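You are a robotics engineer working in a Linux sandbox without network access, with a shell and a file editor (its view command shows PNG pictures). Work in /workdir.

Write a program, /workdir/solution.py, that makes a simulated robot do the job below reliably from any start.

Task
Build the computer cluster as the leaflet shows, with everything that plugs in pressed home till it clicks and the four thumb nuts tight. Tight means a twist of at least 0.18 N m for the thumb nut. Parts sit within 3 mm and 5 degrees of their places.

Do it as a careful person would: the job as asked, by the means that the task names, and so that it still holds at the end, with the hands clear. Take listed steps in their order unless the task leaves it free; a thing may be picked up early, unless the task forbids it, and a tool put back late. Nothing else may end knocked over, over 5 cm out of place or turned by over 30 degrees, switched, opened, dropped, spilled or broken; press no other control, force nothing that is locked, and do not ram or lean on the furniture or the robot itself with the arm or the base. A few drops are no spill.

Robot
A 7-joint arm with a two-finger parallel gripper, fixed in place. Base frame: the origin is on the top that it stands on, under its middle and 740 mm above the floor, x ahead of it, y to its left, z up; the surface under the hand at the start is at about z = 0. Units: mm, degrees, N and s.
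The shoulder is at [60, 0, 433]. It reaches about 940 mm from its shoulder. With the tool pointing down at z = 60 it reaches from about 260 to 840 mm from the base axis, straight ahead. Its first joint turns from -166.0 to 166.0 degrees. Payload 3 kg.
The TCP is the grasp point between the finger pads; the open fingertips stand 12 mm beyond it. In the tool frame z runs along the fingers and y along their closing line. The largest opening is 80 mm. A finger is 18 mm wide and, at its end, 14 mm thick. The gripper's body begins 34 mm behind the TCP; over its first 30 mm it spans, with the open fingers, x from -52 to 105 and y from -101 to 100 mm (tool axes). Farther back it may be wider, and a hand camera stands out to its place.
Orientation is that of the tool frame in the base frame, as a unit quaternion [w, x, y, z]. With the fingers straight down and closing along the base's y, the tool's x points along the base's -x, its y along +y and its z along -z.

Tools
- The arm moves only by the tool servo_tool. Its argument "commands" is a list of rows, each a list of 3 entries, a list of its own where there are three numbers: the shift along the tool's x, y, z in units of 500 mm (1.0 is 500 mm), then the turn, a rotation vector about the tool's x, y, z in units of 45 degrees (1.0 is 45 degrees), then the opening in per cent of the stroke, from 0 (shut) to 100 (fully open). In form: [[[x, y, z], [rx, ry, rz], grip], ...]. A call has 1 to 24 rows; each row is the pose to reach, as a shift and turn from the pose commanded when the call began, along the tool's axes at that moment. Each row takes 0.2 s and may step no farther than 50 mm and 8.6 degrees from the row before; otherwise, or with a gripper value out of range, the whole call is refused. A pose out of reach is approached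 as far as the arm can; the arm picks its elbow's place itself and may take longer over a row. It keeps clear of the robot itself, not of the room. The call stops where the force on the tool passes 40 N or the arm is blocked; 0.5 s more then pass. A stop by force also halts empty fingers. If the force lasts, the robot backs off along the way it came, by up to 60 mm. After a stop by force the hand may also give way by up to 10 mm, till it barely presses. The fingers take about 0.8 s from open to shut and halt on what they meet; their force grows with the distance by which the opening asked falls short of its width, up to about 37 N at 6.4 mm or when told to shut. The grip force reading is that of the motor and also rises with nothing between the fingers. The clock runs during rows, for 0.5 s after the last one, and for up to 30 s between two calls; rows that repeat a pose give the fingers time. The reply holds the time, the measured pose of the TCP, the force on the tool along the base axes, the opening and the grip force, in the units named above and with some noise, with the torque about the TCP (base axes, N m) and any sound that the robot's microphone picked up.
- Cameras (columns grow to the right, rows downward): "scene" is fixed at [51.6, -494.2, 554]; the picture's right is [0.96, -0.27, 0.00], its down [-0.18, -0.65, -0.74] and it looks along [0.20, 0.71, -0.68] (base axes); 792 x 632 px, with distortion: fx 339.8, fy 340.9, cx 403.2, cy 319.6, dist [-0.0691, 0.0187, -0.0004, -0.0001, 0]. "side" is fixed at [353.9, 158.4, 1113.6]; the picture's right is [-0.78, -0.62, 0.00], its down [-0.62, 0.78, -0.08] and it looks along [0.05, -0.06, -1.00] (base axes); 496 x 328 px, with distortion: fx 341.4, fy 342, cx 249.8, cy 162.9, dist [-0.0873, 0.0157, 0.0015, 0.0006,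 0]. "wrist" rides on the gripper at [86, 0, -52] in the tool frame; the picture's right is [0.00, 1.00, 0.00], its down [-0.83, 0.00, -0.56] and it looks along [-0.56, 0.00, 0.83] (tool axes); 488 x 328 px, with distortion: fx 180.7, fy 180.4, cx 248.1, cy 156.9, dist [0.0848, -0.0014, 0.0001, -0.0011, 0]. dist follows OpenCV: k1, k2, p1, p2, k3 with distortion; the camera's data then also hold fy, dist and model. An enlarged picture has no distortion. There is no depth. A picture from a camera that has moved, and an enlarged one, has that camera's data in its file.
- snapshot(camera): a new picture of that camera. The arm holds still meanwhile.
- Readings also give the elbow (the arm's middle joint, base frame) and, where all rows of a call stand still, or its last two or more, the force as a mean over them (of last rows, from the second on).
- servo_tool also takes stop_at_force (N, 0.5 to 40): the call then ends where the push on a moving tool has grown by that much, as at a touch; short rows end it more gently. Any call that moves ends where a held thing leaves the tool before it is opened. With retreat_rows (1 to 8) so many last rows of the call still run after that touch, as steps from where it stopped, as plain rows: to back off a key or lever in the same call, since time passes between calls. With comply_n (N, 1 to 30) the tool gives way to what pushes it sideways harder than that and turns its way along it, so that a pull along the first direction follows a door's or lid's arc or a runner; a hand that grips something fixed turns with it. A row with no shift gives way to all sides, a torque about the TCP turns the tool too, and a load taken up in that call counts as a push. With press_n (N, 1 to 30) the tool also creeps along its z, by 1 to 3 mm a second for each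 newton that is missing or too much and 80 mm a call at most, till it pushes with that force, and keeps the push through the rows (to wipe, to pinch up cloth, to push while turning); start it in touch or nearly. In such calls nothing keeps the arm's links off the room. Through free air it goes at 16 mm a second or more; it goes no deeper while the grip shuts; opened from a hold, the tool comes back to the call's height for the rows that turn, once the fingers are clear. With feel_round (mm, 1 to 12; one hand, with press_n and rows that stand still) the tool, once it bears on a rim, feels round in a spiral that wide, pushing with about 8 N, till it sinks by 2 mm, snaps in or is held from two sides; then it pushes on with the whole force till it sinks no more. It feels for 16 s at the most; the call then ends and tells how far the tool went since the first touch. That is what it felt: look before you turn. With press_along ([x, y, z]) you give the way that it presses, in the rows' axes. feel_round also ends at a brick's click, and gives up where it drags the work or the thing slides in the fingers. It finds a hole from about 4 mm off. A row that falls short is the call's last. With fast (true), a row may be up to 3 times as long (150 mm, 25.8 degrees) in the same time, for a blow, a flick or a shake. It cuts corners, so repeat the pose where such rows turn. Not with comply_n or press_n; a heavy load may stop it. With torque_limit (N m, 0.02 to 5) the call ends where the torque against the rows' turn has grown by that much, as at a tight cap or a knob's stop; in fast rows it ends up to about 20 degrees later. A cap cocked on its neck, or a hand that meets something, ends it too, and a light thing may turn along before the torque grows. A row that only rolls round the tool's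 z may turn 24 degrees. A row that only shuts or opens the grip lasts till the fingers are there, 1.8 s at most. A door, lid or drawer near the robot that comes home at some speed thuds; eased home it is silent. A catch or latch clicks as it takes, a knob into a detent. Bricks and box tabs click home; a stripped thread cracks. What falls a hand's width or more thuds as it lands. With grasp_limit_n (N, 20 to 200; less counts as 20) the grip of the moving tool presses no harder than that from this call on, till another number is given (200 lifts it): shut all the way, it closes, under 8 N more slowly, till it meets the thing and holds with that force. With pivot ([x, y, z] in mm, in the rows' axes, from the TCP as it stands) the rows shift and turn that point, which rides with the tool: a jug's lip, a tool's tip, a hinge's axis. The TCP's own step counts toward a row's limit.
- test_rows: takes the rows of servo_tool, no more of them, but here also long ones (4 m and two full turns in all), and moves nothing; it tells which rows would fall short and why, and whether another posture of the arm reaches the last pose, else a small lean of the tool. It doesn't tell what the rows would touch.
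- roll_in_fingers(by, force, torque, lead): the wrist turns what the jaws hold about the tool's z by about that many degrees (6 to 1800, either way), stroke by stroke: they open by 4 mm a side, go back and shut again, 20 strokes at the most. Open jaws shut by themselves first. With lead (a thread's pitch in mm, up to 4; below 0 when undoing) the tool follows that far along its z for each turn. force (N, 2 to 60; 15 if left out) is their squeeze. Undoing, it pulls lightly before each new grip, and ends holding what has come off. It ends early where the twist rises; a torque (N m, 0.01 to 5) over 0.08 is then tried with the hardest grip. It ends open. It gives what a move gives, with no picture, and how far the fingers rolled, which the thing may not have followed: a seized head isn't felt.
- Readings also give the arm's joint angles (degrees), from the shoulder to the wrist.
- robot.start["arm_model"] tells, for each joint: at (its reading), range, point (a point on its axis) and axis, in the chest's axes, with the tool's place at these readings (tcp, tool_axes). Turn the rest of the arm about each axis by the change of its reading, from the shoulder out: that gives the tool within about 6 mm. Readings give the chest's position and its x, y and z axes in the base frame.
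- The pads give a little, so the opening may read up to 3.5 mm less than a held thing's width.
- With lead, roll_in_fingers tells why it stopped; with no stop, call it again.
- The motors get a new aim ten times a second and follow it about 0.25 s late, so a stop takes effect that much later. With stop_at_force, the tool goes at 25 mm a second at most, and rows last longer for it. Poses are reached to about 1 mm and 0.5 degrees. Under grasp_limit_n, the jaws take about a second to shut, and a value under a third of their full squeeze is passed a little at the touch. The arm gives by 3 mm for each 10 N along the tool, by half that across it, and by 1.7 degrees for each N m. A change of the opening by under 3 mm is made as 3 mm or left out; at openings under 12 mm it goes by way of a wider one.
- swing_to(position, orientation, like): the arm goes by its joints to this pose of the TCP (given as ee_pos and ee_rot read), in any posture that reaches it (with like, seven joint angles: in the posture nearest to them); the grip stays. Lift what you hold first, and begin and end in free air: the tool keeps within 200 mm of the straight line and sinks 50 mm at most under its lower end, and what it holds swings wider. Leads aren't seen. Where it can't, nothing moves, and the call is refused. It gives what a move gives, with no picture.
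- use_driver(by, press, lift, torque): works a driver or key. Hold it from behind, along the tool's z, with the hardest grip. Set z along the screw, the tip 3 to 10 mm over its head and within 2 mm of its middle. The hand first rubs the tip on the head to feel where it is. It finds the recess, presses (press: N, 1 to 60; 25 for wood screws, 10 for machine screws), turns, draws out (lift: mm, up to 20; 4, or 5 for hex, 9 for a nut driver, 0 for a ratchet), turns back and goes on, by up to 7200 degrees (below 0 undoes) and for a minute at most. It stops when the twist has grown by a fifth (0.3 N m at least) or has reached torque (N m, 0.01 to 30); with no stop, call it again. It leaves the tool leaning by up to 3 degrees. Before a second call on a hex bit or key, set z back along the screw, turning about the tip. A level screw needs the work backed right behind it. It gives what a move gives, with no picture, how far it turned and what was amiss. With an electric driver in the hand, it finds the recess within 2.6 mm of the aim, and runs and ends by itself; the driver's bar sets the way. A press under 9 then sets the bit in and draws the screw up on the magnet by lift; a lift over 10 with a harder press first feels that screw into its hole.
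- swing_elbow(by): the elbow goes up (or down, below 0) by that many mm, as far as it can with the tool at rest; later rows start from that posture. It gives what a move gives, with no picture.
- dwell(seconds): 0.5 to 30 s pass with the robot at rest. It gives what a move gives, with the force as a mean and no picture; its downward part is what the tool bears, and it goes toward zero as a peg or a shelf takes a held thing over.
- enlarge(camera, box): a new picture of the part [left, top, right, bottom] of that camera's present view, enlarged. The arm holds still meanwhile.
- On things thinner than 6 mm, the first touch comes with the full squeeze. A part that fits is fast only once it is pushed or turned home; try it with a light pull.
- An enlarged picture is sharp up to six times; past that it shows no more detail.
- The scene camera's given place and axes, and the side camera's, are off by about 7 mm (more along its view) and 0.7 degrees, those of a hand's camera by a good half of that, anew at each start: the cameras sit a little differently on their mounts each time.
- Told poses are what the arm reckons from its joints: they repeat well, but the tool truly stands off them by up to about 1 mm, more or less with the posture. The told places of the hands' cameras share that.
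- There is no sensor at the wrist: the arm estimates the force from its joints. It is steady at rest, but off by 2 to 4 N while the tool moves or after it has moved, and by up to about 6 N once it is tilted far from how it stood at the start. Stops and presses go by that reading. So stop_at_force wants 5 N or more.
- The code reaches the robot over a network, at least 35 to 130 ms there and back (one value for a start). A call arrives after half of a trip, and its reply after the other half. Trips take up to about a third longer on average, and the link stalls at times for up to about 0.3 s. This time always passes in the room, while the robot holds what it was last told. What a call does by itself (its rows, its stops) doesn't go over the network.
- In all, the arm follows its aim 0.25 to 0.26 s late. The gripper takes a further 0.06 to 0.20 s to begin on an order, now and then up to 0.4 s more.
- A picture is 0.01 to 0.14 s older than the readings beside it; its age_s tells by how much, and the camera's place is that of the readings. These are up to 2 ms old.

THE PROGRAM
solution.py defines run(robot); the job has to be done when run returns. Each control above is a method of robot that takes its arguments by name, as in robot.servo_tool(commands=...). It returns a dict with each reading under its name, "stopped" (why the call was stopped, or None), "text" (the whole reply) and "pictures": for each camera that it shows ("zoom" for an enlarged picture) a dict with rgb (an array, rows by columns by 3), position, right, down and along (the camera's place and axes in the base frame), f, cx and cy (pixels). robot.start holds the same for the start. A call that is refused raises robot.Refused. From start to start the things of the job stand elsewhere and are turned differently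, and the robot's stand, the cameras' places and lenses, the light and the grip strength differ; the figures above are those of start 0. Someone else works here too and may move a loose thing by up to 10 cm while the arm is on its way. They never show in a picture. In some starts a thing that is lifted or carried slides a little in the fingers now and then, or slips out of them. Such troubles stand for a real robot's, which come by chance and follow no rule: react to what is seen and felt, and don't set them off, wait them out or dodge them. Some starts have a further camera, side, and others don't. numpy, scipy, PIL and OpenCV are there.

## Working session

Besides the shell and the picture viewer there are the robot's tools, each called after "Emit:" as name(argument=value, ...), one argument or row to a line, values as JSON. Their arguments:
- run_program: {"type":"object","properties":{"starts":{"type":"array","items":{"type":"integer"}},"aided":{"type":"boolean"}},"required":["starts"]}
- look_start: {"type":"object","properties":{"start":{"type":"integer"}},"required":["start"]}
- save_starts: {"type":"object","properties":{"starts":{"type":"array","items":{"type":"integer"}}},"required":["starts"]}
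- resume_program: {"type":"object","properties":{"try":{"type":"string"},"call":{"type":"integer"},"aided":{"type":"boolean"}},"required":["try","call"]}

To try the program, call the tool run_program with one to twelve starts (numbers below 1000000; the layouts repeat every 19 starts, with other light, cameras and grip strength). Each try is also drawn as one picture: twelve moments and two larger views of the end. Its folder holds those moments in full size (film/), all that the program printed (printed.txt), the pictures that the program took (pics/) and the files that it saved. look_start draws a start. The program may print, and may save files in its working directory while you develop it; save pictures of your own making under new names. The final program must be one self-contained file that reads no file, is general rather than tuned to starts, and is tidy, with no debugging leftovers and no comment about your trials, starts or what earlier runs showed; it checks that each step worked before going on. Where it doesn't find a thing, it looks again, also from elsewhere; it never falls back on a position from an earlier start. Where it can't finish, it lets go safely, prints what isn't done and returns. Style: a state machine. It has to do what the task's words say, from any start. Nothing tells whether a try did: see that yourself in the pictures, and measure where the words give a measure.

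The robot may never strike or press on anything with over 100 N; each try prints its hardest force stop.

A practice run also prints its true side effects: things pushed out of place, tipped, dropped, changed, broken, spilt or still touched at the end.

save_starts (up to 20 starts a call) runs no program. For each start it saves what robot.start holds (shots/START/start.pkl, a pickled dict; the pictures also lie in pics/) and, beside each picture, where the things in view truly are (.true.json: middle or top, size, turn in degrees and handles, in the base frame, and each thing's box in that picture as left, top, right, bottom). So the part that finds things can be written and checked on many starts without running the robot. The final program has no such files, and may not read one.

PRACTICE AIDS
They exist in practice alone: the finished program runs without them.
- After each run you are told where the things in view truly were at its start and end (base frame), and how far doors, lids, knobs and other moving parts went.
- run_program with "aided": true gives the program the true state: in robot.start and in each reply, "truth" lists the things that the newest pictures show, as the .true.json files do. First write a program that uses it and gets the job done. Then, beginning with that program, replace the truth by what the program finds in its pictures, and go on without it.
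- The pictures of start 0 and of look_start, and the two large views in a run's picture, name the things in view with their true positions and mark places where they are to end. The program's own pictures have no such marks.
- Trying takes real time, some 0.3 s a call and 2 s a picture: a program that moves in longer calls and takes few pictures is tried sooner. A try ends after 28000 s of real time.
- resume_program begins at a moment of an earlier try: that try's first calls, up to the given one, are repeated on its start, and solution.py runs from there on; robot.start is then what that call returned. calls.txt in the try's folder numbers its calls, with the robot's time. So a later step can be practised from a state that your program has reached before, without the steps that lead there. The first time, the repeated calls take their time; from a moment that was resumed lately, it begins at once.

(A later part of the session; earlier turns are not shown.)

```bash
cd /workdir/dev; (python3 t_sim.py v 9) 2>&1 | cut -c1-130 | awk 'NR<50' ; grep -h "pop" /workdir/runs/021*/replies.txt | cut -c420-900
```

```text
9 drive 4.3 w30 tcp[12  0  1] -> table 20° [273. 251.   5.] 20° [ 37. 542.   5.] 2 [49, 50] 1+0s
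9 drive 2.8 w30 tcp[11  0  1] -> table 2° [143. 362.   5.] 0° [ 60. 450.   5.] 1 [50] 1+0s
9 board 2.9 w13 tcp[ 8  4 16] -> goal 0° [224. 362.  -0.] 0° [283.  51.  15.] 1 [49, 59, 135, 139] 0+1s
9 red 4.2 w44 tcp[18  0 27] -> holder 50° [512. 297.   3.] -40° [429. 254.  17.] None [42, 162, 36, 64] 0+1s
9 red 2.0 w13 tcp[ 6  0 40] -> goal 0° [429. 254.  14.] 0° [306. 123.  27.] 2 [87, 293, 182, 77] 0+1s
9 yellow 3.6 w44 tcp[17  0 29] -> holder -25° [519. 465.   3.] 65° [429. 302.  17.] 2 [88, 88, 64] 0+1s
9 yellow 1.8 w13 tcp[ 6  0 40] -> goal 0° [429. 302.  14.] 0° [306.  83.  27.] 2 [62, 64, 77] 0+1s
9 blue 3.2 w36 tcp[ 18 -21  18] -> table 5° [441. 158.   3.] 5° [232. 500.   4.] 2 [169, 133, 105, 50] 2+1s
9 blue 3.9 w44 tcp[17  0 29] -> holder -30° [232. 500.   4.] 60° [429. 398.  17.] 1 [33, 78, 68] 0+0s
9 blue 3.3 w13 tcp[ 6  0 40] -> goal 0° [429. 398.  14.] -0° [305.  43.  27.] 2 [113, 77] 0+0s
9 purple 3.1 w44 tcp[17  0 22] -> holder -26° [426. 450.   4.] 65° [429. 398.  17.] 2 [36, 64] 0+0s
9 purple 1.7 w13 tcp[ 6  0 40] -> goal 0° [429. 398.  14.] 0° [305.   3.  27.] 2 [64, 77, 77] 0+1s
9 drive 3.4 w30 tcp[11  0 19] -> holder -30° [ 37. 542.   5.] 60° [365. 399.  17.] 2 [46, 64] 0+0s
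9 drive 1.9 w10 tcp[ 0  0 32] -> goal 5° [365. 399.  14.] 5° [248. 123.  27.] 2 [64, 66, 177, 77] 0+0s
9 drive 3.4 w30 tcp[11  0 19] -> holder -30° [ 60. 450.   5.] 60° [365. 399.  17.] 3 [48, 64] 0+0s
9 drive 1.7 w10 tcp[ 0  0 32] -> goal -5° [365. 399.  14.] -5° [248.  83.  27.] 2 [74, 75, 112, 77] 0+1s
9 drive 1.9 w30 tcp[12  0 15] -> table 1° [421.  95.   5.] 0° [210. 475.   5.] 3 [50, 50] 1+0s
9 drive 3.2 w30 tcp[11  0 19] -> holder -30° [210. 475.   5.] 60° [365. 399.  17.] 1 [46, 64] 0+0s
9 drive 1.7 w10 tcp[ 0  0 32] -> goal -5° [365. 399.  14.] -5° [247.  43.  27.] 2 [58, 85, 112, 77] 0+1s
9 drive 6.9 w30 tcp[16  0 22] -> holder -25° [372. 197.   5.] 65° [365. 399.  17.] 3 [97, 64] 1+0s
9 drive 1.7 w10 tcp[ 0  0 32] -> goal -5° [365. 399.  14.] -5° [247.   3.  27.] 2 [82, 112, 77] 0+1s
9 fuse 3.4 w18 tcp[11  0  5] -> table -1° [ 288. -409.    3.] 0° [  97. -523.    3.] 4 [50] 1+0s
9 fuse 8.6 w18 tcp[-13   0  15] -> holder 50° [  97. -523.    3.] -40° [429. 302.  17.] 2 [168, 169, 99, 64] 0+4s
9 fuse 3.2 w7 tcp[ 0  0 21] -> goal -5° [429. 302.  14.] -5° [257. -32.  27.] 2 [82, 112, 77] 1+1s
9 power 0.9 w38 tcp[11  0 10] -> table -1° [ 583. -311.   10.] 0° [215. 475.  10.] 4 [318, 253, 208, 50] 1+5s
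9 power 2.8 w38 tcp[12  0 26] -> holder -35° [215. 475.  10.] 55° [ 422. -326.   16.] 1 [318, 287, 249, 54] 0+6s
9 power 2.6 w38 tcp[-5  0 30] -> goal 0° [ 422. -326.   14.] 0° [297. -32.  27.] 2 [68, 117, 105, 112, 77] 0+0s
9 spacer 2.0 w15 tcp[ 0  0 49] -> goal 0° [ 303. -302.   -0.] 0° [334. -50.  17.] 3 [59, 140] 0+0s
9 spacer 2.4 w15 tcp[ 0  0 46] -> goal -5° [ 444. -232.    4.] -5° [232. -50.  17.] 2 [30, 49, 126] 1+0s
9 spacer 2.0 w15 tcp[ 0  0 49] -> goal -0° [ 386. -159.    4.] 0° [335. 152.  17.] 2 [63, 139] 0+0s
9 spacer 2.2 w15 tcp[ 5  0 45] -> goal -0° [ 353. -434.    0.] 0° [233. 152.  17.] 3 [60, 102, 139] 0+0s
9 deck 1.5 w14 tcp[ 0  0 19] -> goal 0° [ 170. -254.    0.] 0° [283.  51.  77.] 4 [58, 104, 139] 0+0s
9 nut 2.6 w25 tcp[ 0  0 17] -> goal -1° [ 543. -203.   -0.] 0° [334. -50.  80.] 3 [182, 176, 105, 140] 0+0s
9 nut 2.6 w25 tcp[ 0  0 17] -> goal 1° [470. -91.  -0.] 0° [232. -50.  80.] 2 [108, 121, 139] 0+0s
9 nut 2.3 w25 tcp[ 0  0 17] -> goal 1° [407. -46.  -0.] 0° [335. 152.  80.] 2 [60, 139] 0+0s
9 nut 2.3 w25 tcp[ 0  0 17] -> goal 1° [478.  -3.  -0.] 0° [233. 152.  80.] 3 [60, 95, 139, 139] 0+0s
9 nut 2.3 w25 tcp[ 0  0 17] -> goal 1° [478.  -3.  -0.] 0° [233. 152.  80.] 3 [60, 95, 139, 139] 0+0s
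9 nut 2.3 w25 tcp[ 0  0 17] -> goal 1° [478.  -3.  -0.] 0° [233. 152.  80.] 3 [60, 95, 139, 139] 0+0s
9 nut 2.3 w25 tcp[ 0  0 17] -> goal 1° [478.  -3.  -0.] 0° [233. 152.  80.] 3 [60, 95, 139, 139] 0+1s
9 nut 2.3 w25 tcp[ 0  0 17] -> goal 1° [478.  -3.  -0.] 0° [233. 152.  80.] 3 [60, 95, 139, 139] 0+1s
9 nut 2.3 w25 tcp[ 0  0 17] -> goal 1° [478.  -3.  -0.] 0° [233. 152.  80.] 3 [60, 95, 139, 139] 0+1s
9 nut 2.3 w25 tcp[ 0  0 17] -> goal 1° [478.  -3.  -0.] 0° [233. 152.  80.] 3 [60, 95, 139, 139] 0+1s
9 nut 2.3 w25 tcp[ 0  0 17] -> goal 1° [478.  -3.  -0.] 0° [233. 152.  80.] 3 [60, 95, 139, 139] 0+1s
9 nut 2.3 w25 tcp[ 0  0 17] -> goal 1° [478.  -3.  -0.] 0° [233. 152.  80.] 3 [60, 95, 139, 139] 0+1s
9 nut 2.3 w25 tcp[ 0  0 17] -> goal 1° [478.  -3.  -0.] 0° [233. 152.  80.] 3 [60, 95, 139, 139] 0+1s
9 nut 2.3 w25 tcp[ 0  0 17] -> goal 1° [478.  -3.  -0.] 0° [233. 152.  80.] 3 [60, 95, 139, 139] 0+0s
9 nut 2.3 w25 tcp[ 0  0 17] -> goal 1° [478.  -3.  -0.] 0° [233. 152.  80.] 3 [60, 95, 139, 139] 0+0s
9 nut 2.3 w25 tcp[ 0  0 17] -> goal 1° [478.  -3.  -0.] 0° [233. 152.  80.] 3 [60, 95, 139, 139] 0+0s
9 nut 2.3 w25 tcp[ 0  0 17] -> goal 1° [478.  -3.  -0.] 0° [233. 152.  80.] 3 [60, 95, 139, 139] 0+0s
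433.0] | chest axes: [[1.0, -0.0001, 0.0], [0.0001, 1.0, 0.0], [0.0, 0.0, 1.0]] | heard: pop | stops so far: 5, the hardest at 40 N
```

```bash
cd /workdir/dev; grep -l pop /workdir/runs/021*/replies.txt; ./rp.sh 021_start9 1112 1123 230; cat rp.sh lg.sh
```

```text
/workdir/runs/021_start12/replies.txt
1112 enlarge {'camera': 'wrist', 'box': [192, 64, 296, 133]}  4.73 times; it has an f, cx and cy of its own
1113 enlarge {'camera': 'wrist', 'box': [192, 129, 296, 199]}  4.69 times; it has an f, cx and cy of its own
1114 enlarge {'camera': 'wrist', 'box': [290, 64, 394, 133]}  4.82 times; it has an f, cx and cy of its own
1115 swing_to {'like': [-33.12, -6.58, 0.34, 119.14, 0.04, 67.43, -85.50]}  time: 1256.6 ee_pos: [497.5, -280.7, 478.2] force: [1.0, 0.4, 0.4] torque: [-0.13, 0.09, -0.23] grip_width: 13.3 gf: 0.0 q: [-28.8, -6.5, -3.7, 119.1, -0.
1116 {} [0. 0. 0.] time: 1257.4 ee_pos: [497.4, -280.8, 478.2] force: [1.0, 0.5, 0.5] mean force: [1.01, 0.45, 0.46] torque: [-0.13, 0.09, -0.23] grip_width: 13.3 gf: 0.0 q: [-28.8, -6.5, -3.7, 119.1, -0.5, 67.6, -84.9]| stops so 
1117 enlarge {'camera': 'wrist', 'box': [94, 64, 198, 133]}  4.83 times; it has an f, cx and cy of its own
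1118 enlarge {'camera': 'wrist', 'box': [192, 0, 296, 70]}  4.81 times; it has an f, cx and cy of its own
1119 enlarge {'camera': 'wrist', 'box': [192, 64, 296, 133]}  4.73 times; it has an f, cx and cy of its own
1120 enlarge {'camera': 'wrist', 'box': [192, 129, 296, 199]}  4.69 times; it has an f, cx and cy of its own
1121 enlarge {'camera': 'wrist', 'box': [290, 64, 394, 133]}  4.82 times; it has an f, cx and cy of its own
1122 enlarge {'camera': 'wrist', 'box': [290, 129, 394, 199]}  4.71 times; it has an f, cx and cy of its own
1123 enlarge {'camera': 'wrist', 'box': [384, 64, 488, 133]}  4.94 times; it has an f, cx and cy of its own
#!/bin/bash
# rp.sh run from to: compact replies
awk -v a=$2 -v b=$3 '$1>=a && $1<=b' /workdir/runs/$1/replies.txt | sed -E "s/ \| chest position.*1\.0\]\]//; s/ \| elbow: [^|]*//; s/\| joints allow[^|]*//; s/([0-9]\.[0-9]{2})[0-9]+/\1/g; s/gripper_force/gf/; s/servo_tool //; s/the commanded pose[^|]*//; s/joint angles/q/; s/'(position|orientation)': \[[^]]*\], //g; s/ee_rot[^|]*\| //; s/ \| / /g" | cut -c1-${4:-420}
#!/bin/bash
# lg.sh run from to [width]: compact log
python3 - "$@" <<'P'
import sys,re
run=sys.argv[1]; a=int(sys.argv[2]) if len(sys.argv)>2 else 0; b=int(sys.argv[3]) if len(sys.argv)>3 else 10**6; w=int(sys.argv[4]) if len(sys.argv)>4 else 170
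call=0; out=[]
for l in open(f'/workdir/runs/{run}/log.txt'):
    l=l.rstrip(); m=re.match(r'== (\w+) call (\d+) t (\d+)',l)
    if m:
        call=int(m[2]); l=f'={m[1]} {call}'
        if m[1] in('choose','inspect'): continue
    l=re.sub(r"'stopped': .stopped in row (\d+): the force on the tool changed by as \w*.",r'touch\1',l); l=re.sub(r'\s+',' ',l).replace('[ ','[').replace(' ]',']').replace('servo_tool ','')
    if l.startswith('rolled'): l='rolled'+l[l.rindex('['):]
    l=l.replace("{'by': 1800, 'force': 15, 'torque': 0.25, 'lead': 1.0}",''); l=re.sub(r"\{touch(\d+).*?\}",r'touch\1',l)
    if re.search(r"\} \{'stops so far': '[^']*'\} ",l): continue
    if a<=call<=b: out.append(l[:w])
print('\n'.join(out).replace('\n=',' ='))
P
```

```bash
cd /workdir/dev; ./lg.sh 021_start12 1095 1124 200; ./rp.sh 021_start12 1114 1123 260
```

```text
=bring 1104 =align 1107
 ! 1108 {'stop_at_force': 10} touch2 [-0.5, -0.3, -0.9]
[154] load drive [0.67 0.67 6.19] [1.02 0.01 -0.71 -0.2 0.29 0.] 9.6
[155] glance board 0.29 [0. -0.04 0.13] [0. -0. -0.12]
 ! 1112 {'stop_at_force': 10} touch1 [-1.2, 0.2, 1.0]
[156] load drive [0.72 0.65 5.15] [-0.62 0.13 0.31 -0.24 -0.37 0.02] 9.6
[157] glance board 0.32 [0.02 0.08 0.06] [-0. -0. 0.29] =insert 1115
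 ! 1116 {'stop_at_force': 10} touch1 [-1.2, 0.1, 0.0]
 ! 1117 {'stop_at_force': 6} touch2 [-1.3, -0.3, -1.2]
 standoff [0.92 -2.47 47.3 0.1 -0.6 -0.05] [-1.3, -0.3, -1.2]
 ! 1118 {'press_n': 28, 'feel_round': 3, 'press_along': [-0.010031000233185953, -0.006196146461689134, 0.9999304909859228]} {'stopped': 'stopped in row 4: it sank and bears again, or is held from t', 
felt 0]] | stops so far: 5, the hardest at 40 N | stopped in row 4: it sank and bears again, or is held from two sides; the commanded pose is now the measured one
 standoff [0.86 -9.58 36.46 1.01 -0.72 0.06] [0.7, -0.3, 6.4]
 standoff [0.38 -10.56 35.42 1.36 -0.6 0.06] [-3.1, -0.3, 25.5]
 standoff [0.47 -14.28 17.38 0.78 -0.6 0.17] [-11.7, -1.1, 16.1]
FAULT the drive did not go in =recover 1121
 ! 1122 {'stop_at_force': 15} {'heard': 'pop'} [0.3, -1.7, -2.9]
[158] load drive [0.2 0.17 4.98] [0.11 0.25 -0.12 -0.11 -1.39 0.04] 9.6 =replan 1124
REPLAN drive 2.2 w10 tcp[-1 7 35] -> goal 1° [248. 120. 28.] =bring 1124
1114 enlarge {'camera': 'wrist', 'box': [178, 176, 327, 276]}  3.32 times; it has an f, cx and cy of its own
1115 enlarge {'camera': 'wrist', 'box': [185, 114, 314, 201]}  3.78 times; it has an f, cx and cy of its own
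1116 {'stop_at_force': 10} [ 1.73 -0.7  39.23] time: 1315.4 ee_pos: [253.8, 119.5, 110.1] force: [-1.2, 0.1, 0.0] torque: [-0.04, -0.03, -0.07] grip_width: 9.6 gf: 22.9 q: [12.0, 19.8, 1.4, 160.6, -124.2, 1.2, -42.8]| stops so far: 5, the hardest at 40 N stopp
1117 {'stop_at_force': 6} [ 1.75 -1.05 47.22] time: 1316.5 ee_pos: [253.5, 119.7, 110.2] force: [-1.3, -0.3, -1.2] torque: [-0.01, 0.02, -0.12] grip_width: 9.6 gf: 23.1 q: [11.9, 19.8, 1.5, 160.6, -124.2, 1.2, -42.8]| stops so far: 5, the hardest at 40 N stopp
1118 {'press_n': 28, 'feel_round': 3, 'press_along': [-0.01, -0.00, 0.99]} [0. 0. 0.] time: 1324.3 ee_pos: [245.8, 119.8, 99.5] force: [0.7, -0.3, 6.4] mean force: [-1.2, -0.13, 8.02] torque: [0.08, -0.1, -0.13] grip_width: 9.6 gf: 23.1 q: [5.7, 22.2, 8.9, 160
1119 {'press_n': 26, 'press_along': [-0.01, -0.00, 0.99]} [0. 0. 0.] time: 1327.4 ee_pos: [244.6, 120.2, 98.5] force: [-3.1, -0.3, 25.5] mean force: [-2.2, -0.35, 24.18] torque: [0.15, -0.25, -0.23] grip_width: 9.6 gf: 22.6 q: [4.8, 22.4, 10.0, 160.4, -131.3, 
1120 {'press_n': 30, 'press_along': [-0.01, -0.00, 0.99]} [0. 0. 0.] time: 1330.4 ee_pos: [241.2, 120.1, 80.4] force: [-11.7, -1.1, 16.1] mean force: [-8.48, -0.59, 20.06] torque: [0.05, -0.25, -0.06] grip_width: 9.9 gf: 23.5 q: [2.3, 27.2, 12.6, 158.6, -134.6
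1121 {} [ 15.09   0.24 -18.19] time: 1332.0 ee_pos: [258.8, 120.1, 94.4] force: [-4.4, 0.9, 2.9] torque: [-0.24, 0.1, -0.12] grip_width: 9.6 gf: 23.5 q: [6.0, 24.2, 6.9, 157.7, -129.5, 3.5, -38.4]| stops so far: 5, the hardest at 40 N
1122 {'stop_at_force': 15} [  0.3   0.  -50. ] time: 1334.8 ee_pos: [260.8, 118.9, 143.7] force: [0.3, -1.7, -2.9] torque: [0.11, 0.12, -0.22] grip_width: 9.6 gf: 23.3 q: [38.2, 9.5, -28.4, 171.3, -87.3, -4.6, -82.6]| heard: pop stops so far: 5, the hardest at
1123 {} [0. 0. 0.] time: 1335.6 ee_pos: [260.7, 119.3, 143.9] force: [0.4, -1.0, -2.4] mean force: [0.33, -0.92, -2.41] torque: [0.09, 0.14, -0.21] grip_width: 9.6 gf: 23.7 q: [38.2, 9.4, -28.2, 171.3, -87.4, -4.5, -82.4]| stops so far: 5, the hardest at 40 N
```

```bash
cd /workdir/dev; cat p4_body.py; grep -n "^111[67] " /workdir/runs/021_start12/replies.txt | cut -c380-900
```

```text
# ----------------------------------------------------------------------------- the robot's body

class Hull:
    """A convex piece of the hand."""

    def __init__(self, corners):
        self.corners = np.array(corners, float)
        planes = np.unique(ConvexHull(self.corners).equations.round(4), axis=0)
        self.normals, self.offsets = planes[:, :3].T, planes[:, 3]

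    def distance(self, points):
        return (self.normals.T @ points.reshape(-1, 3).T + self.offsets[:, None]).max(0).reshape(points.shape[:-1])

    def hides(self, points, eye, margin):
        start = points @ self.normals + self.offsets - margin
        fall = start - (eye @ self.normals + self.offsets - margin)
        cross = start / np.where(np.abs(fall) < 1e-6, 1e-6, fall)
        return np.where(fall > 0, cross, 0).max(-1).clip(0) < np.where(fall > 0, 1, cross).min(-1).clip(None, 1)


def prism(outline, half_width):
    """A piece of the hand from its outline in the tool's x and z."""
    return Hull([(x, y, z) for x, z in outline for y in (-half_width, half_width)])


FINGERTIP, PALM, STROKE = 12.0, -34.0, 80.0
HOME = np.array([0, -20, 0, 135, 0, 65, 0.0])
HAND_BODY = [prism([(-18, -33), (18, -33), (-25, -44), (25, -44), (-33, -104), (33, -104)], 103),
             prism([(-54, -44), (-20, -44), (-54, -104), (-20, -104)], 19),
             prism([(72, -59), (94, -46), (113, -70), (92, -85)], 17),
             prism([(20, -68), (20, -90), (90, -62), (90, -85)], 17)]


class Hand:
    """The hand in the tool's frame, at one opening."""

    def __init__(self, opening):
        outline = [(9, 0, FINGERTIP), (9, 13.5, FINGERTIP), (9, 13.5, -5.5), (10.5, 0, PALM), (10.5, 25, -23), (10.5, 25, PALM)]
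        self.fingers = [Hull([(end * x, side * (opening / 2 + y), z) for x, y, z in outline for end in (-1, 1)])
                        for side in (-1, 1)]
        self.pieces = self.fingers + HAND_BODY
        self.corners = np.vstack([piece.corners for piece in self.pieces])

    def distance(self, points):
        return np.min([piece.distance(points) for piece in self.pieces], axis=0)

    def hides(self, points, eye, margin=0.8):
        return np.any([piece.hides(points, eye, margin) for piece in self.fingers + HAND_BODY[:1]], axis=0)


@lru_cache(maxsize=None)
def hand_at(opening):
    return Hand(opening)


class Chain:
    """The arm's kinematics. Its methods take many postures at once."""

    # link, joint whose point it is measured from with the arm stretched, offset, radius
    BALLS = [(0, 1, (-15, 0, -300), 100), (0, 1, (0, 0, -190), 72), (0, 1, (0, 0, -100), 82), (0, 1, (0, 0, 0), 110),
             (2, 3, (0, -45, 0), 66), (2, 3, (0, 45, 0), 66), (3, 3, (-82, 0, 90), 64), (4, 4, (0, 0, -200), 60),
             (4, 4, (0, 65, -110), 55), (4, 4, (0, 70, 0), 64), (5, 4, (0, 0, 0), 57), (5, 4, (-88, 0, -10), 55),
             (6, 4, (-88, 0, 70), 50), (6, 4, (-40, 0, 80), 42)]
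    TRUNK = 4

    def __init__(self, start):
        model = start["arm_model"]
        chest = pose(start["chest position"], np.array(start["chest axes"]).T)
        self.lo, self.hi = np.array(model["range"]).T
        self.points, self.axes = carry(chest, model["point"]), unit(np.array(model["axis"]) @ chest[:3, :3].T)
        back = self.links(-np.array([model["at"]]))[0]
        self.points = np.array([carry(t, point) for t, point in zip(back, self.points)])
        self.axes = np.einsum("jab,jb->ja", back[:, :3, :3], self.axes)
        self.tip = back[-1] @ chest @ pose(model["tcp"], Rotation.from_matrix(np.array(model["tool_axes"]).T).as_matrix())
        self.shoulder = self.points[1]
        self.ball_links = [link for link, *_ in self.BALLS]
        self.ball_places = np.array([np.r_[self.points[joint] + offset, 1] for _, joint, offset, _ in self.BALLS])
        self.radii = np.array([radius for *_, radius in self.BALLS], float)
        self.trunk = self.ball_places[:self.TRUNK, :3]

    def links(self, q):
        cross = np.cross(AXES, self.axes[:, None])
        a = np.radians(q)[..., None, None]
        spin = AXES + np.sin(a) * cross + (1 - np.cos(a)) * (cross @ cross)
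        links = np.zeros(q.shape + (4, 4))
        links[..., :3, :3], links[..., 3, 3] = spin, 1
        links[..., :3, 3] = self.points - np.einsum("njab,jb->nja", spin, self.points)
        for k in range(1, 7):
            links[:, k] = links[:, k - 1] @ links[:, k]
        return links

    def tool(self, q):
        return self.links(np.atleast_2d(q))[:, -1].reshape(np.shape(q)[:-1] + (4, 4)) @ self.tip

    def balls(self, q):
        return np.einsum("nkab,kb->nka", self.links(q)[:, self.ball_links], self.ball_places)[..., :3]

    def margin(self, q):
        """Degrees left to the nearest stop."""
        return np.minimum(q - self.lo, self.hi - q).min(-1)

    def eased(self, q):
        """The postures, drawn back from the stops."""
        return np.clip(q, self.lo + 4, self.hi - 4)

    def strain(self, q):
        """How awkward a posture is, and the slope of that."""
        low, high = np.exp((self.lo - q) / 10), np.exp((q - self.hi) / 10)
        aside = np.array([0, 0, 1, 0, 0.2, 0, 0]) / 150 ** 2
        return (low + high + aside * q ** 2).sum(-1), (high - low) / 10 + 2 * aside * q

    def solve(self, goals, q, steps, ease=0.0):
        """Moves postures to their goals, the shortest way as the servo does, or with ease away from the stops.

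        Gives the postures and which of them got there.
        """
        for step in range(steps + 1):
            links = self.links(q)
            tool = links[:, -1] @ self.tip
            swivel = Rotation.from_matrix(goals[..., :3, :3] @ tool[:, :3, :3].transpose(0, 2, 1)).as_rotvec()
            error = np.c_[goals[..., :3, 3] - tool[:, :3, 3], 300 * swivel]
            if step == steps:
                return q, np.linalg.norm(error, axis=1) < 1.5
            axes = np.einsum("njab,jb->nja", links[..., :3, :3], self.axes)
            points = np.einsum("njab,jb->nja", links[..., :3, :3], self.points) + links[..., :3, 3]
            slope = np.concatenate([np.cross(axes, tool[:, None, :3, 3] - points), 300 * axes], 2) * np.radians(1)
            drift = np.clip(-ease * self.strain(q)[1], -6, 6) * (step < steps - 4)
            gram = slope.transpose(0, 2, 1) @ slope + 0.01 * np.eye(6)
            rest = error - np.einsum("nj,nja->na", drift, slope)
            change = drift + (slope @ np.linalg.solve(gram, rest[..., None]))[..., 0]
            change *= np.minimum(1, 25 / np.abs(change).max(1, keepdims=True).clip(1e-9))
            q = np.clip(q + change, self.lo, self.hi)

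    def legs(self, a, b):
        """Postures that split a swing into parts in which the tool stays near the straight line."""
        places = self.tool(np.linspace(a, b, 9))[:, :3, 3]
        stray = np.linalg.norm(places - np.linspace(places[0], places[-1], 9), axis=1).max()
        if stray > 100 or places[:, 2].min() < min(places[0, 2], places[-1, 2]) - 30 or np.abs(a - b)[:6].max() > 80:
            return self.legs(a, (a + b) / 2) + self.legs((a + b) / 2, b)
        return [b] if np.abs(a - b).max() > 0.05 else []

    def postures(self, goals, near):
        """Several tries at a posture for each goal: an array goals x tries x 7, and which are good."""
        goals = np.array(goals)
        seeds = np.array([near] + [(0, 25, side * 40 * flip, 140, side * (20 + 120 * flip), 25 - 40 * flip, 0)
                                   for side in (-1, 1) for flip in (0, 1)], float)
        q = np.tile(seeds, (len(goals), 1, 1))
        q[:, 1:, 0] = heading((goals[:, :3, 3] - self.shoulder).T)[:, None] - 0.6 * seeds[1:, 2]
        goals, q = np.repeat(goals, len(seeds), 0), q.reshape(-1, 7)
        for _ in range(3):
            own = self.tool(q)[:, :3, :3].transpose(0, 2, 1) @ goals[:, :3, :3]
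            roll = np.degrees(np.arctan2(own[:, 1, 0] - own[:, 0, 1], own[:, 0, 0] + own[:, 1, 1]))
            middle = (self.lo[6] + self.hi[6]) / 2
            q[:, 6] = np.clip((q[:, 6] + roll - middle + 180) % 360 - 180 + middle, self.lo[6], self.hi[6])
            q, there = self.solve(goals, q, 10, ease=200)
        return q.reshape(-1, len(seeds), 7), (there & (self.margin(q) > 3)).reshape(-1, len(seeds))


[190.0, -210.0] | chest position: [0.1, 0.1, 433.0] | chest axes: [[1.0, 0.0, 0.0], [0.0, 1.0, 0.0], [0.0, 0.0, 1.0]] | stops so far: 5, the hardest at 40 N | stopped in row 1: the force on the tool changed by as much as was asked; the commanded pose now lies on the row's line, as far along as the tool got
[190.0, -210.0] | chest position: [0.1, 0.1, 433.0] | chest axes: [[1.0, 0.0, 0.0], [0.0, 1.0, 0.0], [0.0, 0.0, 1.0]] | stops so far: 5, the hardest at 40 N | stopped in row 2: the force on the tool changed by as much as was asked; the commanded pose now lies on the row's line, as far along as the tool got
```

```bash
cd /workdir/dev; ./rp.sh 021_start12 1104 1113 260 | grep -v enlarge; cat > /tmp/sp.py <<'E'
import re,glob,numpy as np
rows=[]
for f in glob.glob('/workdir/runs/02*/replies.txt')+glob.glob('/workdir/runs/019*/replies.txt'):
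    for l in open(f):
        m=re.search(r"stop_at_force': (\d+)",l)
        if not m: continue
        q=eval(re.search(r'joint angles: (\[.*?\])',l)[1]); F=eval(re.search(r'force: (\[.*?\])',l)[1]); st='the force on the tool changed' in l
        rows.append((int(m[1]),st,np.linalg.norm(F),*q,f.split('/')[3],l.split()[0],eval(re.search(r'ee_pos: (\[.*?\])',l)[1])))
for lo,hi in ((0,4),(4,8),(8,12),(12,18),(18,25),(25,40),(40,200)):
    r=[x for x in rows if lo<=abs(x[8])<hi]
    print(lo,hi,len(r),'stopped',sum(x[1] for x in r),'weak',sum(x[1] and x[2]<3.5 for x in r))
for x in rows:
    if x[1] and x[2]<3.5: print(x[0],round(x[2],1),x[3:10],x[10:])
E
python3 /tmp/sp.py
```

```text
1105 swing_to {'like': [6.39, 12.59, 23.87, 157.35, -34.05, 11.88, -75.26]}  time: 1306.0 ee_pos: [363.1, 229.3, 158.9] force: [-0.6, -0.5, -2.3] torque: [0.04, 0.03, -0.12] grip_width: 9.6 gf: 23.1 q: [6.4, 12.6, 23.8, 157.4, -33.7, 11.8, -75.3]| stops so far
1106 swing_to {'like': [11.73, 15.35, 9.85, 159.27, -77.90, 5.15, -60.28]}  time: 1307.9 ee_pos: [325.6, 190.9, 133.8] force: [-1.5, 0.5, -2.5] torque: [-0.04, 0.02, 0.0] grip_width: 9.6 gf: 23.0 q: [11.5, 15.5, 10.0, 159.2, -78.0, 5.0, -60.3]| stops so far: 5
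1107 swing_to {'like': [17.07, 18.12, -4.16, 161.19, -121.75, -1.56, -45.30]}  time: 1309.7 ee_pos: [253.4, 119.8, 117.4] force: [-0.1, 0.4, -3.1] torque: [0.02, 0.12, 0.0] grip_width: 9.6 gf: 22.9 q: [14.1, 18.0, -1.3, 161.6, -121.9, -0.3, -45.0]| stops so fa
1108 {'stop_at_force': 10} [ 0.63  0.38 24.67] time: 1311.0 ee_pos: [254.2, 119.5, 110.1] force: [-0.5, -0.3, -0.9] torque: [-0.15, 0.05, -0.05] grip_width: 9.6 gf: 23.3 q: [12.4, 19.7, 1.0, 160.6, -123.8, 1.1, -43.1]| stops so far: 5, the hardest at 40 N stop
1109 {} [0. 0. 0.] time: 1311.8 ee_pos: [254.2, 119.5, 110.2] force: [-0.1, -0.1, -2.3] mean force: [-0.14, -0.13, -2.02] torque: [-0.14, 0.06, -0.05] grip_width: 9.6 gf: 22.9 q: [12.4, 19.7, 1.0, 160.6, -123.8, 1.1, -43.1]| stops so far: 5, the hardest at 40 
1112 {'stop_at_force': 10} [-0.32 -0.95 38.28] time: 1313.3 ee_pos: [253.8, 119.9, 110.1] force: [-1.2, 0.2, 1.0] torque: [-0.07, -0.03, 0.0] grip_width: 9.6 gf: 22.8 q: [12.0, 19.8, 1.4, 160.6, -124.2, 1.1, -42.8]| stops so far: 5, the hardest at 40 N stopped
1113 {} [0. 0. 0.] time: 1314.1 ee_pos: [253.9, 119.8, 110.1] force: [-1.2, 0.3, -0.8] mean force: [-1.08, 0.24, -0.69] torque: [-0.07, -0.03, -0.01] grip_width: 9.6 gf: 23.3 q: [12.1, 19.8, 1.3, 160.6, -124.1, 1.1, -42.9]| stops so far: 5, the hardest at 40 N
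0 4 290 stopped 29 weak 25
4 8 225 stopped 22 weak 18
8 12 167 stopped 26 weak 24
12 18 215 stopped 20 weak 11
18 25 118 stopped 16 weak 10
25 40 316 stopped 27 weak 20
40 200 366 stopped 11 weak 5
6 2.1 (3.2, 27.3, 28.7, 153.8, 121.5, -12.2, -92.7) ('021_start14', '169', [287.4, 81.6, 103.5])
6 1.8 (-71.1, 45.1, 1.1, 122.1, -6.7, 13.0, -63.8) ('021_start14', '918', [249.6, -500.1, 34.1])
6 3.4 (76.5, 41.3, -0.7, 143.0, -26.0, -4.3, -78.2) ('021_start14', '1026', [117.1, 399.8, 20.6])
10 1.1 (-10.9, 29.5, 8.4, 159.3, 25.1, -9.3, -67.5) ('021_start14', '1278', [387.8, -45.3, 69.3])
10 3.2 (37.2, 34.5, -24.5, 153.7, -40.8, -5.8, -42.4) ('021_start14', '1745', [393.9, 80.6, 56.3])
10 3.1 (37.1, 34.7, -24.3, 153.5, -40.8, -5.9, -42.4) ('021_start14', '1746', [394.5, 81.5, 55.3])
10 0.7 (53.5, 37.1, -20.7, 152.8, 36.8, 0.9, 89.0) ('021_start14', '2122', [393.3, 80.8, 55.6])
10 3.2 (54.2, 37.7, -21.2, 152.3, 36.9, 1.6, 89.3) ('021_start14', '2123', [394.3, 81.1, 53.7])
10 0.9 (-49.7, 48.1, 33.1, 156.8, -24.6, -9.6, -86.2) ('021_start14', '2349', [393.6, 82.5, 60.6])
10 3.3 (-49.4, 48.5, 32.8, 156.4, -24.7, -9.7, -86.2) ('021_start14', '2350', [394.3, 82.2, 58.4])
10 2.5 (11.1, 36.0, 7.2, 154.5, 24.9, -11.0, -110.6) ('021_start14', '2441', [395.2, 77.1, 42.0])
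10 1.3 (11.8, 35.9, 6.6, 154.3, 24.8, -10.1, -110.4) ('021_start14', '2442', [395.0, 77.0, 41.2])
10 2.0 (-27.0, 34.3, 26.7, 148.3, 116.7, 26.2, -9.5) ('021_start14', '2673', [393.6, 81.6, 66.9])
10 1.5 (6.3, 35.7, 6.1, 141.8, -23.4, 28.6, -175.3) ('021_start14', '2768', [391.6, 82.0, 37.7])
10 1.9 (-0.6, 33.1, 14.7, 142.5, 128.9, 10.5, -2.8) ('021_start14', '2877', [394.7, 84.2, 58.2])
10 2.4 (-0.5, 33.4, 14.7, 142.3, 128.6, 10.4, -2.4) ('021_start14', '2878', [395.0, 84.4, 57.2])
10 0.8 (-44.4, 41.3, 35.5, 147.4, 76.3, 27.5, 3.3) ('021_start14', '2996', [393.3, 80.1, 67.8])
10 2.2 (-44.2, 41.4, 35.4, 147.3, 76.3, 27.4, 3.4) ('021_start14', '2997', [393.5, 80.1, 67.0])
10 2.7 (-57.4, 52.7, 35.7, 156.8, -26.3, -9.3, -87.9) ('021_start14', '3201', [394.0, 82.4, 62.7])
10 2.2 (-57.2, 52.7, 35.7, 156.6, -26.2, -9.0, -87.6) ('021_start14', '3202', [393.9, 82.4, 62.2])
10 3.2 (-17.7, 39.4, 10.7, 138.5, -123.7, -3.8, -142.2) ('021_start14', '3321', [392.5, 76.9, 56.8])
10 0.5 (-3.4, 38.4, 5.4, 155.2, -24.6, -16.1, -58.0) ('021_start14', '3532', [394.9, 86.9, 41.9])
10 3.4 (-3.8, 38.4, 5.6, 155.1, -24.9, -15.5, -57.9) ('021_start14', '3533', [394.7, 86.8, 41.5])
10 1.9 (17.9, 27.3, -3.6, 148.8, 140.6, 24.3, -172.1) ('021_start14', '3653', [396.2, 81.0, 74.6])
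10 0.9 (17.9, 27.4, -3.8, 148.9, 140.3, 24.8, -172.0) ('021_start14', '3654', [396.9, 80.5, 74.1])
6 1.3 (70.0, 62.6, -8.4, 86.0, 13.2, 32.4, 84.6) ('021_start14', '3758', [375.4, 599.9, 17.6])
6 1.8 (89.0, 52.5, -10.7, 108.1, 26.4, 21.6, 87.9) ('021_start14', '3886', [199.8, 575.2, 24.0])
6 1.5 (86.0, 54.0, -17.1, 109.4, 38.9, 22.5, 99.2) ('021_start14', '4019', [299.7, 525.0, 17.0])
10 3.5 (-30.5, 38.2, 23.5, 143.9, 60.5, 37.2, 10.0) ('021_start14', '4113', [393.1, 77.7, 63.2])
10 3.3 (-30.5, 38.2, 23.5, 143.9, 60.6, 37.2, 9.9) ('021_start14', '4114', [393.0, 77.5, 63.2])
10 2.2 (2.1, 39.1, 18.3, 137.1, 119.6, -3.7, -5.4) ('021_start14', '4221', [393.5, 87.4, 43.5])
10 1.8 (12.5, 32.8, 0.3, 145.8, 141.8, 23.5, 2.8) ('021_start14', '4340', [390.1, 76.8, 47.0])
10 3.4 (-28.8, 42.8, 20.6, 156.7, -21.6, -16.5, -74.9) ('021_start14', '4434', [392.3, 74.7, 45.8])
10 1.8 (-31.3, 38.4, 32.5, 147.4, 66.0, 16.0, -167.8) ('021_start14', '4662', [393.1, 79.9, 54.9])
10 2.3 (16.8, 36.4, -9.9, 154.2, -30.3, -11.6, -57.9) ('021_start14', '4754', [393.4, 76.4, 41.5])
10 2.6 (19.4, 38.1, 3.7, 138.1, 124.5, 0.7, 22.5) ('021_start14', '4870', [389.2, 76.3, 40.2])
10 3.2 (1.6, 32.8, 7.6, 146.3, 136.8, 26.4, -3.6) ('021_start14', '4988', [395.2, 84.2, 50.1])
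10 3.4 (31.9, 35.3, -18.5, 149.9, -43.6, 3.7, -20.1) ('021_start14', '5404', [393.1, 78.0, 42.7])
6 1.7 (18.7, 57.9, 25.4, 109.1, 116.5, 37.2, 4.1) ('021_start11', '286', [429.7, 483.3, 43.1])
6 1.5 (80.9, 43.0, -3.8, 126.0, 13.7, 11.0, 65.1) ('021_start11', '708', [195.2, 499.3, 40.7])
6 0.3 (26.7, 55.1, 21.2, 107.6, 122.1, 31.6, 7.3) ('021_start11', '747', [427.0, 493.8, 44.2])
6 1.6 (24.6, 56.1, 22.1, 108.0, 121.1, 35.0, 5.8) ('021_start11', '770', [427.1, 494.4, 43.6])
6 2.3 (25.5, 55.7, 21.2, 108.1, 121.7, 35.3, 6.4) ('021_start11', '793', [427.6, 494.4, 43.6])
6 1.9 (26.4, 55.4, 20.4, 108.0, 121.1, 35.2, 7.4) ('021_start11', '816', [427.5, 493.8, 43.8])
6 1.1 (28.2, 54.7, 19.2, 108.1, 122.4, 34.6, 7.7) ('021_start11', '839', [427.5, 494.1, 43.8])
6 1.8 (5.9, 70.6, 37.2, 116.7, -24.9, -19.4, -49.0) ('021_start11', '947', [427.2, 497.4, 52.2])
6 1.5 (23.9, 32.0, 4.8, 150.8, -135.9, 2.7, -7.8) ('021_start11', '986', [234.9, 172.5, 64.8])
6 0.3 (26.0, 55.4, 21.8, 107.5, 121.8, 31.4, 6.8) ('021_start11', '1030', [427.1, 493.9, 43.5])
6 0.9 (12.9, 30.1, 8.9, 155.8, -143.2, 6.6, -7.6) ('021_start11', '1199', [225.0, 133.0, 70.3])
6 3.1 (72.2, 30.9, 0.5, 150.1, 129.5, 1.6, -49.0) ('021_start11', '1278', [194.2, 223.0, 67.6])
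6 1.4 (66.8, 29.5, -3.0, 151.7, 151.1, 1.7, 101.1) ('021_start11', '1359', [202.1, 182.6, 75.2])
6 2.6 (71.2, 49.6, 12.5, 113.3, -36.4, 40.1, -186.7) ('021_start11', '1389', [124.2, 500.7, 16.8])
6 2.9 (52.3, 32.0, 3.1, 154.5, 150.1, 4.7, 93.1) ('021_start11', '1695', [190.2, 142.7, 60.5])
6 3.2 (36.5, 44.4, 2.1, 129.0, -19.4, 7.4, -63.1) ('021_start11', '3491', [426.1, 324.0, 21.5])
10 2.3 (-38.6, 43.4, 31.4, 131.8, 12.6, 24.6, -130.9) ('021_start11', '3862', [518.0, 26.8, 65.0])
6 0.5 (-15.6, 38.5, 9.8, 149.7, -141.8, 10.2, -45.5) ('021_start9', '250', [289.1, 42.8, 33.0])
6 1.6 (4.7, 50.5, 30.8, 122.3, 111.4, 28.1, 1.8) ('021_start9', '306', [428.6, 377.0, 55.9])
6 1.6 (27.9, 32.4, -2.4, 151.6, 125.4, 3.0, -99.1) ('021_start9', '366', [302.2, 38.7, 60.8])
6 1.3 (46.7, 32.8, -5.8, 148.7, 130.8, 4.3, -89.0) ('021_start9', '450', [304.5, 117.9, 60.4])
6 1.0 (67.1, 60.9, -17.3, 98.3, -21.0, 78.1, -24.3) ('021_start9', '488', [428.6, 269.9, 42.8])
6 3.0 (62.5, 81.1, -5.5, 52.7, -23.8, 105.4, -24.4) ('021_start9', '570', [429.4, 414.6, 37.0])
6 2.8 (18.3, 31.7, -3.3, 151.2, 132.6, 3.2, 63.1) ('021_start9', '609', [306.3, -1.9, 64.2])
6 1.4 (29.8, 31.7, 1.4, 148.7, 128.2, -0.3, 82.8) ('021_start9', '646', [316.0, 77.3, 66.8])
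6 2.4 (38.9, 32.3, 6.1, 152.0, 128.1, 0.8, -84.2) ('021_start9', '732', [253.5, 122.7, 60.6])
6 1.6 (67.9, 71.0, -5.3, 72.1, -20.1, 97.8, -17.9) ('021_start9', '952', [360.1, 408.8, 39.2])
6 0.7 (1.3, 32.2, 4.2, 154.9, -134.4, 3.6, -40.2) ('021_start9', '992', [248.5, 83.8, 63.7])
6 1.5 (64.7, 45.9, 3.1, 126.7, -19.1, 7.3, -94.5) ('021_start9', '1021', [223.8, 474.4, 17.5])
6 2.1 (-16.6, 29.9, 11.8, 159.0, -146.8, 11.3, -39.4) ('021_start9', '1099', [248.5, 42.1, 68.0])
6 3.2 (-32.3, 51.4, 3.3, 110.1, -12.2, 19.2, -78.4) ('021_start9', '2500', [576.3, -275.6, 21.1])
6 2.0 (-51.6, 52.5, -10.9, 111.6, 14.6, 17.1, 77.9) ('021_start9', '2628', [302.2, -523.1, 14.6])
6 2.6 (-15.4, 38.5, 9.5, 149.8, -142.5, 10.2, -45.0) ('021_start12', '170', [287.8, 41.1, 32.6])
6 2.6 (45.4, 34.5, -4.7, 147.2, 130.7, 3.0, -89.6) ('021_start12', '268', [307.0, 117.3, 54.2])
6 2.7 (-23.0, 34.0, 6.1, 150.5, -133.8, 5.1, -64.0) ('021_start12', '374', [305.1, -3.0, 54.1])
6 1.9 (-11.9, 31.7, 4.7, 150.7, -135.0, 2.8, -53.1) ('021_start12', '452', [307.0, 37.0, 65.8])
6 2.6 (-1.3, 31.0, 3.7, 150.6, -134.2, 2.7, -43.2) ('021_start12', '532', [302.1, 76.0, 67.9])
10 2.5 (-15.8, 51.8, 36.5, 136.8, 84.5, 35.6, 1.9) ('021_start12', '577', [354.1, 298.9, 63.2])
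10 2.8 (-22.6, 57.9, 43.1, 136.5, 82.0, 25.3, 1.5) ('021_start12', '855', [353.5, 299.6, 54.6])
6 2.6 (66.8, 46.8, 5.7, 124.0, -24.8, 9.9, -84.9) ('021_start12', '1047', [181.0, 500.1, 19.0])
10 1.1 (12.4, 19.7, 1.0, 160.6, -123.8, 1.1, -43.1) ('021_start12', '1108', [254.2, 119.5, 110.1])
10 1.6 (12.0, 19.8, 1.4, 160.6, -124.2, 1.1, -42.8) ('021_start12', '1112', [253.8, 119.9, 110.1])
10 1.2 (12.0, 19.8, 1.4, 160.6, -124.2, 1.2, -42.8) ('021_start12', '1116', [253.8, 119.5, 110.1])
6 1.8 (11.9, 19.8, 1.5, 160.6, -124.2, 1.2, -42.8) ('021_start12', '1117', [253.5, 119.7, 110.2])
10 2.3 (-3.0, 21.4, 9.3, 161.6, -141.8, 5.6, -31.9) ('021_start12', '1364', [244.6, 80.4, 101.5])
10 2.1 (-3.1, 23.2, 9.2, 160.7, -141.8, 6.3, -32.2) ('021_start12', '1368', [245.5, 79.1, 94.9])
10 1.6 (-3.2, 23.3, 9.3, 160.8, -141.8, 6.5, -32.1) ('021_start12', '1372', [244.9, 79.0, 94.5])
6 2.0 (-3.3, 23.3, 9.5, 160.9, -141.9, 6.7, -31.9) ('021_start12', '1373', [244.9, 78.9, 94.4])
6 2.9 (-93.6, 45.5, 2.6, 127.3, -14.4, 7.5, -77.5) ('021_start12', '1802', [73.4, -498.6, 18.0])
6 2.1 (93.6, 39.3, -0.7, 141.3, 21.6, -0.8, 72.2) ('021_start12', '2067', [73.9, 425.8, 33.7])
6 1.1 (110.7, 47.4, -20.0, 130.7, -33.4, -2.4, -78.9) ('021_start1', '308', [54.4, 487.4, 20.1])
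6 0.5 (45.6, 34.4, -1.4, 146.6, 125.3, 1.4, -80.8) ('021_start1', '402', [304.5, 137.9, 54.7])
6 1.5 (46.0, 33.1, 3.7, 144.5, 124.8, -2.7, -75.8) ('021_start1', '489', [302.6, 177.7, 65.1])
6 2.4 (79.4, 45.7, 5.2, 126.7, -19.7, 8.9, -107.7) ('021_start1', '602', [75.5, 499.9, 19.2])
6 1.3 (95.5, 47.5, -4.7, 122.2, 14.6, 10.6, 47.7) ('021_start4', '152', [75.6, 525.4, 17.0])
6 1.3 (65.3, 26.6, -3.7, 144.1, 12.1, 9.7, 49.9) ('021_start4', '350', [287.0, 382.7, 106.3])
6 0.3 (63.5, 26.5, -2.6, 142.9, 12.7, 13.2, 48.6) ('021_start4', '371', [287.7, 381.7, 106.2])
6 0.9 (62.4, 26.6, -2.0, 142.5, 11.8, 13.8, 49.3) ('021_start4', '392', [289.2, 382.5, 106.2])
6 2.4 (62.8, 26.5, -2.3, 142.5, 10.3, 14.0, 50.5) ('021_start4', '413', [288.1, 382.4, 106.2])
6 2.8 (83.2, 72.1, -6.4, 64.5, 7.9, 45.3, 5.7) ('021_start4', '448', [203.6, 718.8, 22.5])
6 2.1 (42.8, 23.9, 11.1, 149.0, -2.6, 11.3, -124.3) ('021_start4', '502', [284.2, 342.3, 109.1])
6 1.9 (82.6, 41.8, -3.5, 143.0, -26.5, -5.1, -73.2) ('021_start4', '1320', [99.5, 400.1, 17.4])
10 1.7 (35.9, 39.3, 4.2, 132.6, -17.5, 8.7, -65.4) ('021_start4', '1717', [413.5, 331.7, 50.5])
10 1.8 (35.4, 39.3, 4.6, 132.5, -17.5, 9.4, -65.6) ('021_start4', '1718', [412.8, 331.1, 49.9])
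10 0.9 (36.4, 38.3, 8.3, 132.6, 32.4, 9.1, 67.2) ('021_start4', '1813', [411.4, 332.5, 56.4])
10 2.9 (36.8, 38.5, 7.7, 132.1, 32.1, 9.9, 67.6) ('021_start4', '1814', [412.6, 333.0, 55.2])
10 2.1 (18.9, 43.0, 15.3, 136.7, -20.2, -6.7, -39.0) ('021_start4', '1927', [413.2, 332.8, 51.0])
10 2.0 (18.7, 43.2, 15.6, 136.6, -20.3, -6.3, -39.0) ('021_start4', '1928', [412.6, 333.1, 50.4])
10 3.1 (64.9, 39.8, -18.0, 129.4, -44.1, 19.2, -43.9) ('021_start4', '2824', [413.8, 331.9, 59.7])
10 2.2 (-6.5, 49.6, 37.7, 133.1, 5.9, 10.5, -105.9) ('021_start4', '2920', [415.3, 332.2, 60.8])
6 2.0 (-18.1, 41.2, -1.1, 133.9, 14.5, 4.2, -33.2) ('021_start4', '3415', [500.2, -175.8, 34.9])
10 2.9 (71.6, 42.6, -18.9, 124.8, -50.7, 34.6, -30.8) ('021_start4', '3617', [413.0, 332.1, 61.6])
10 3.1 (71.3, 42.6, -18.5, 124.7, -50.5, 34.8, -31.2) ('021_start4', '3618', [412.6, 332.3, 61.1])
10 2.1 (93.2, 51.8, -36.5, 129.3, 19.3, 18.6, 97.5) ('021_start4', '3734', [413.5, 329.9, 51.3])
10 2.0 (92.9, 51.7, -36.2, 129.4, 19.4, 17.9, 97.2) ('021_start4', '3735', [413.8, 330.1, 50.9])
```

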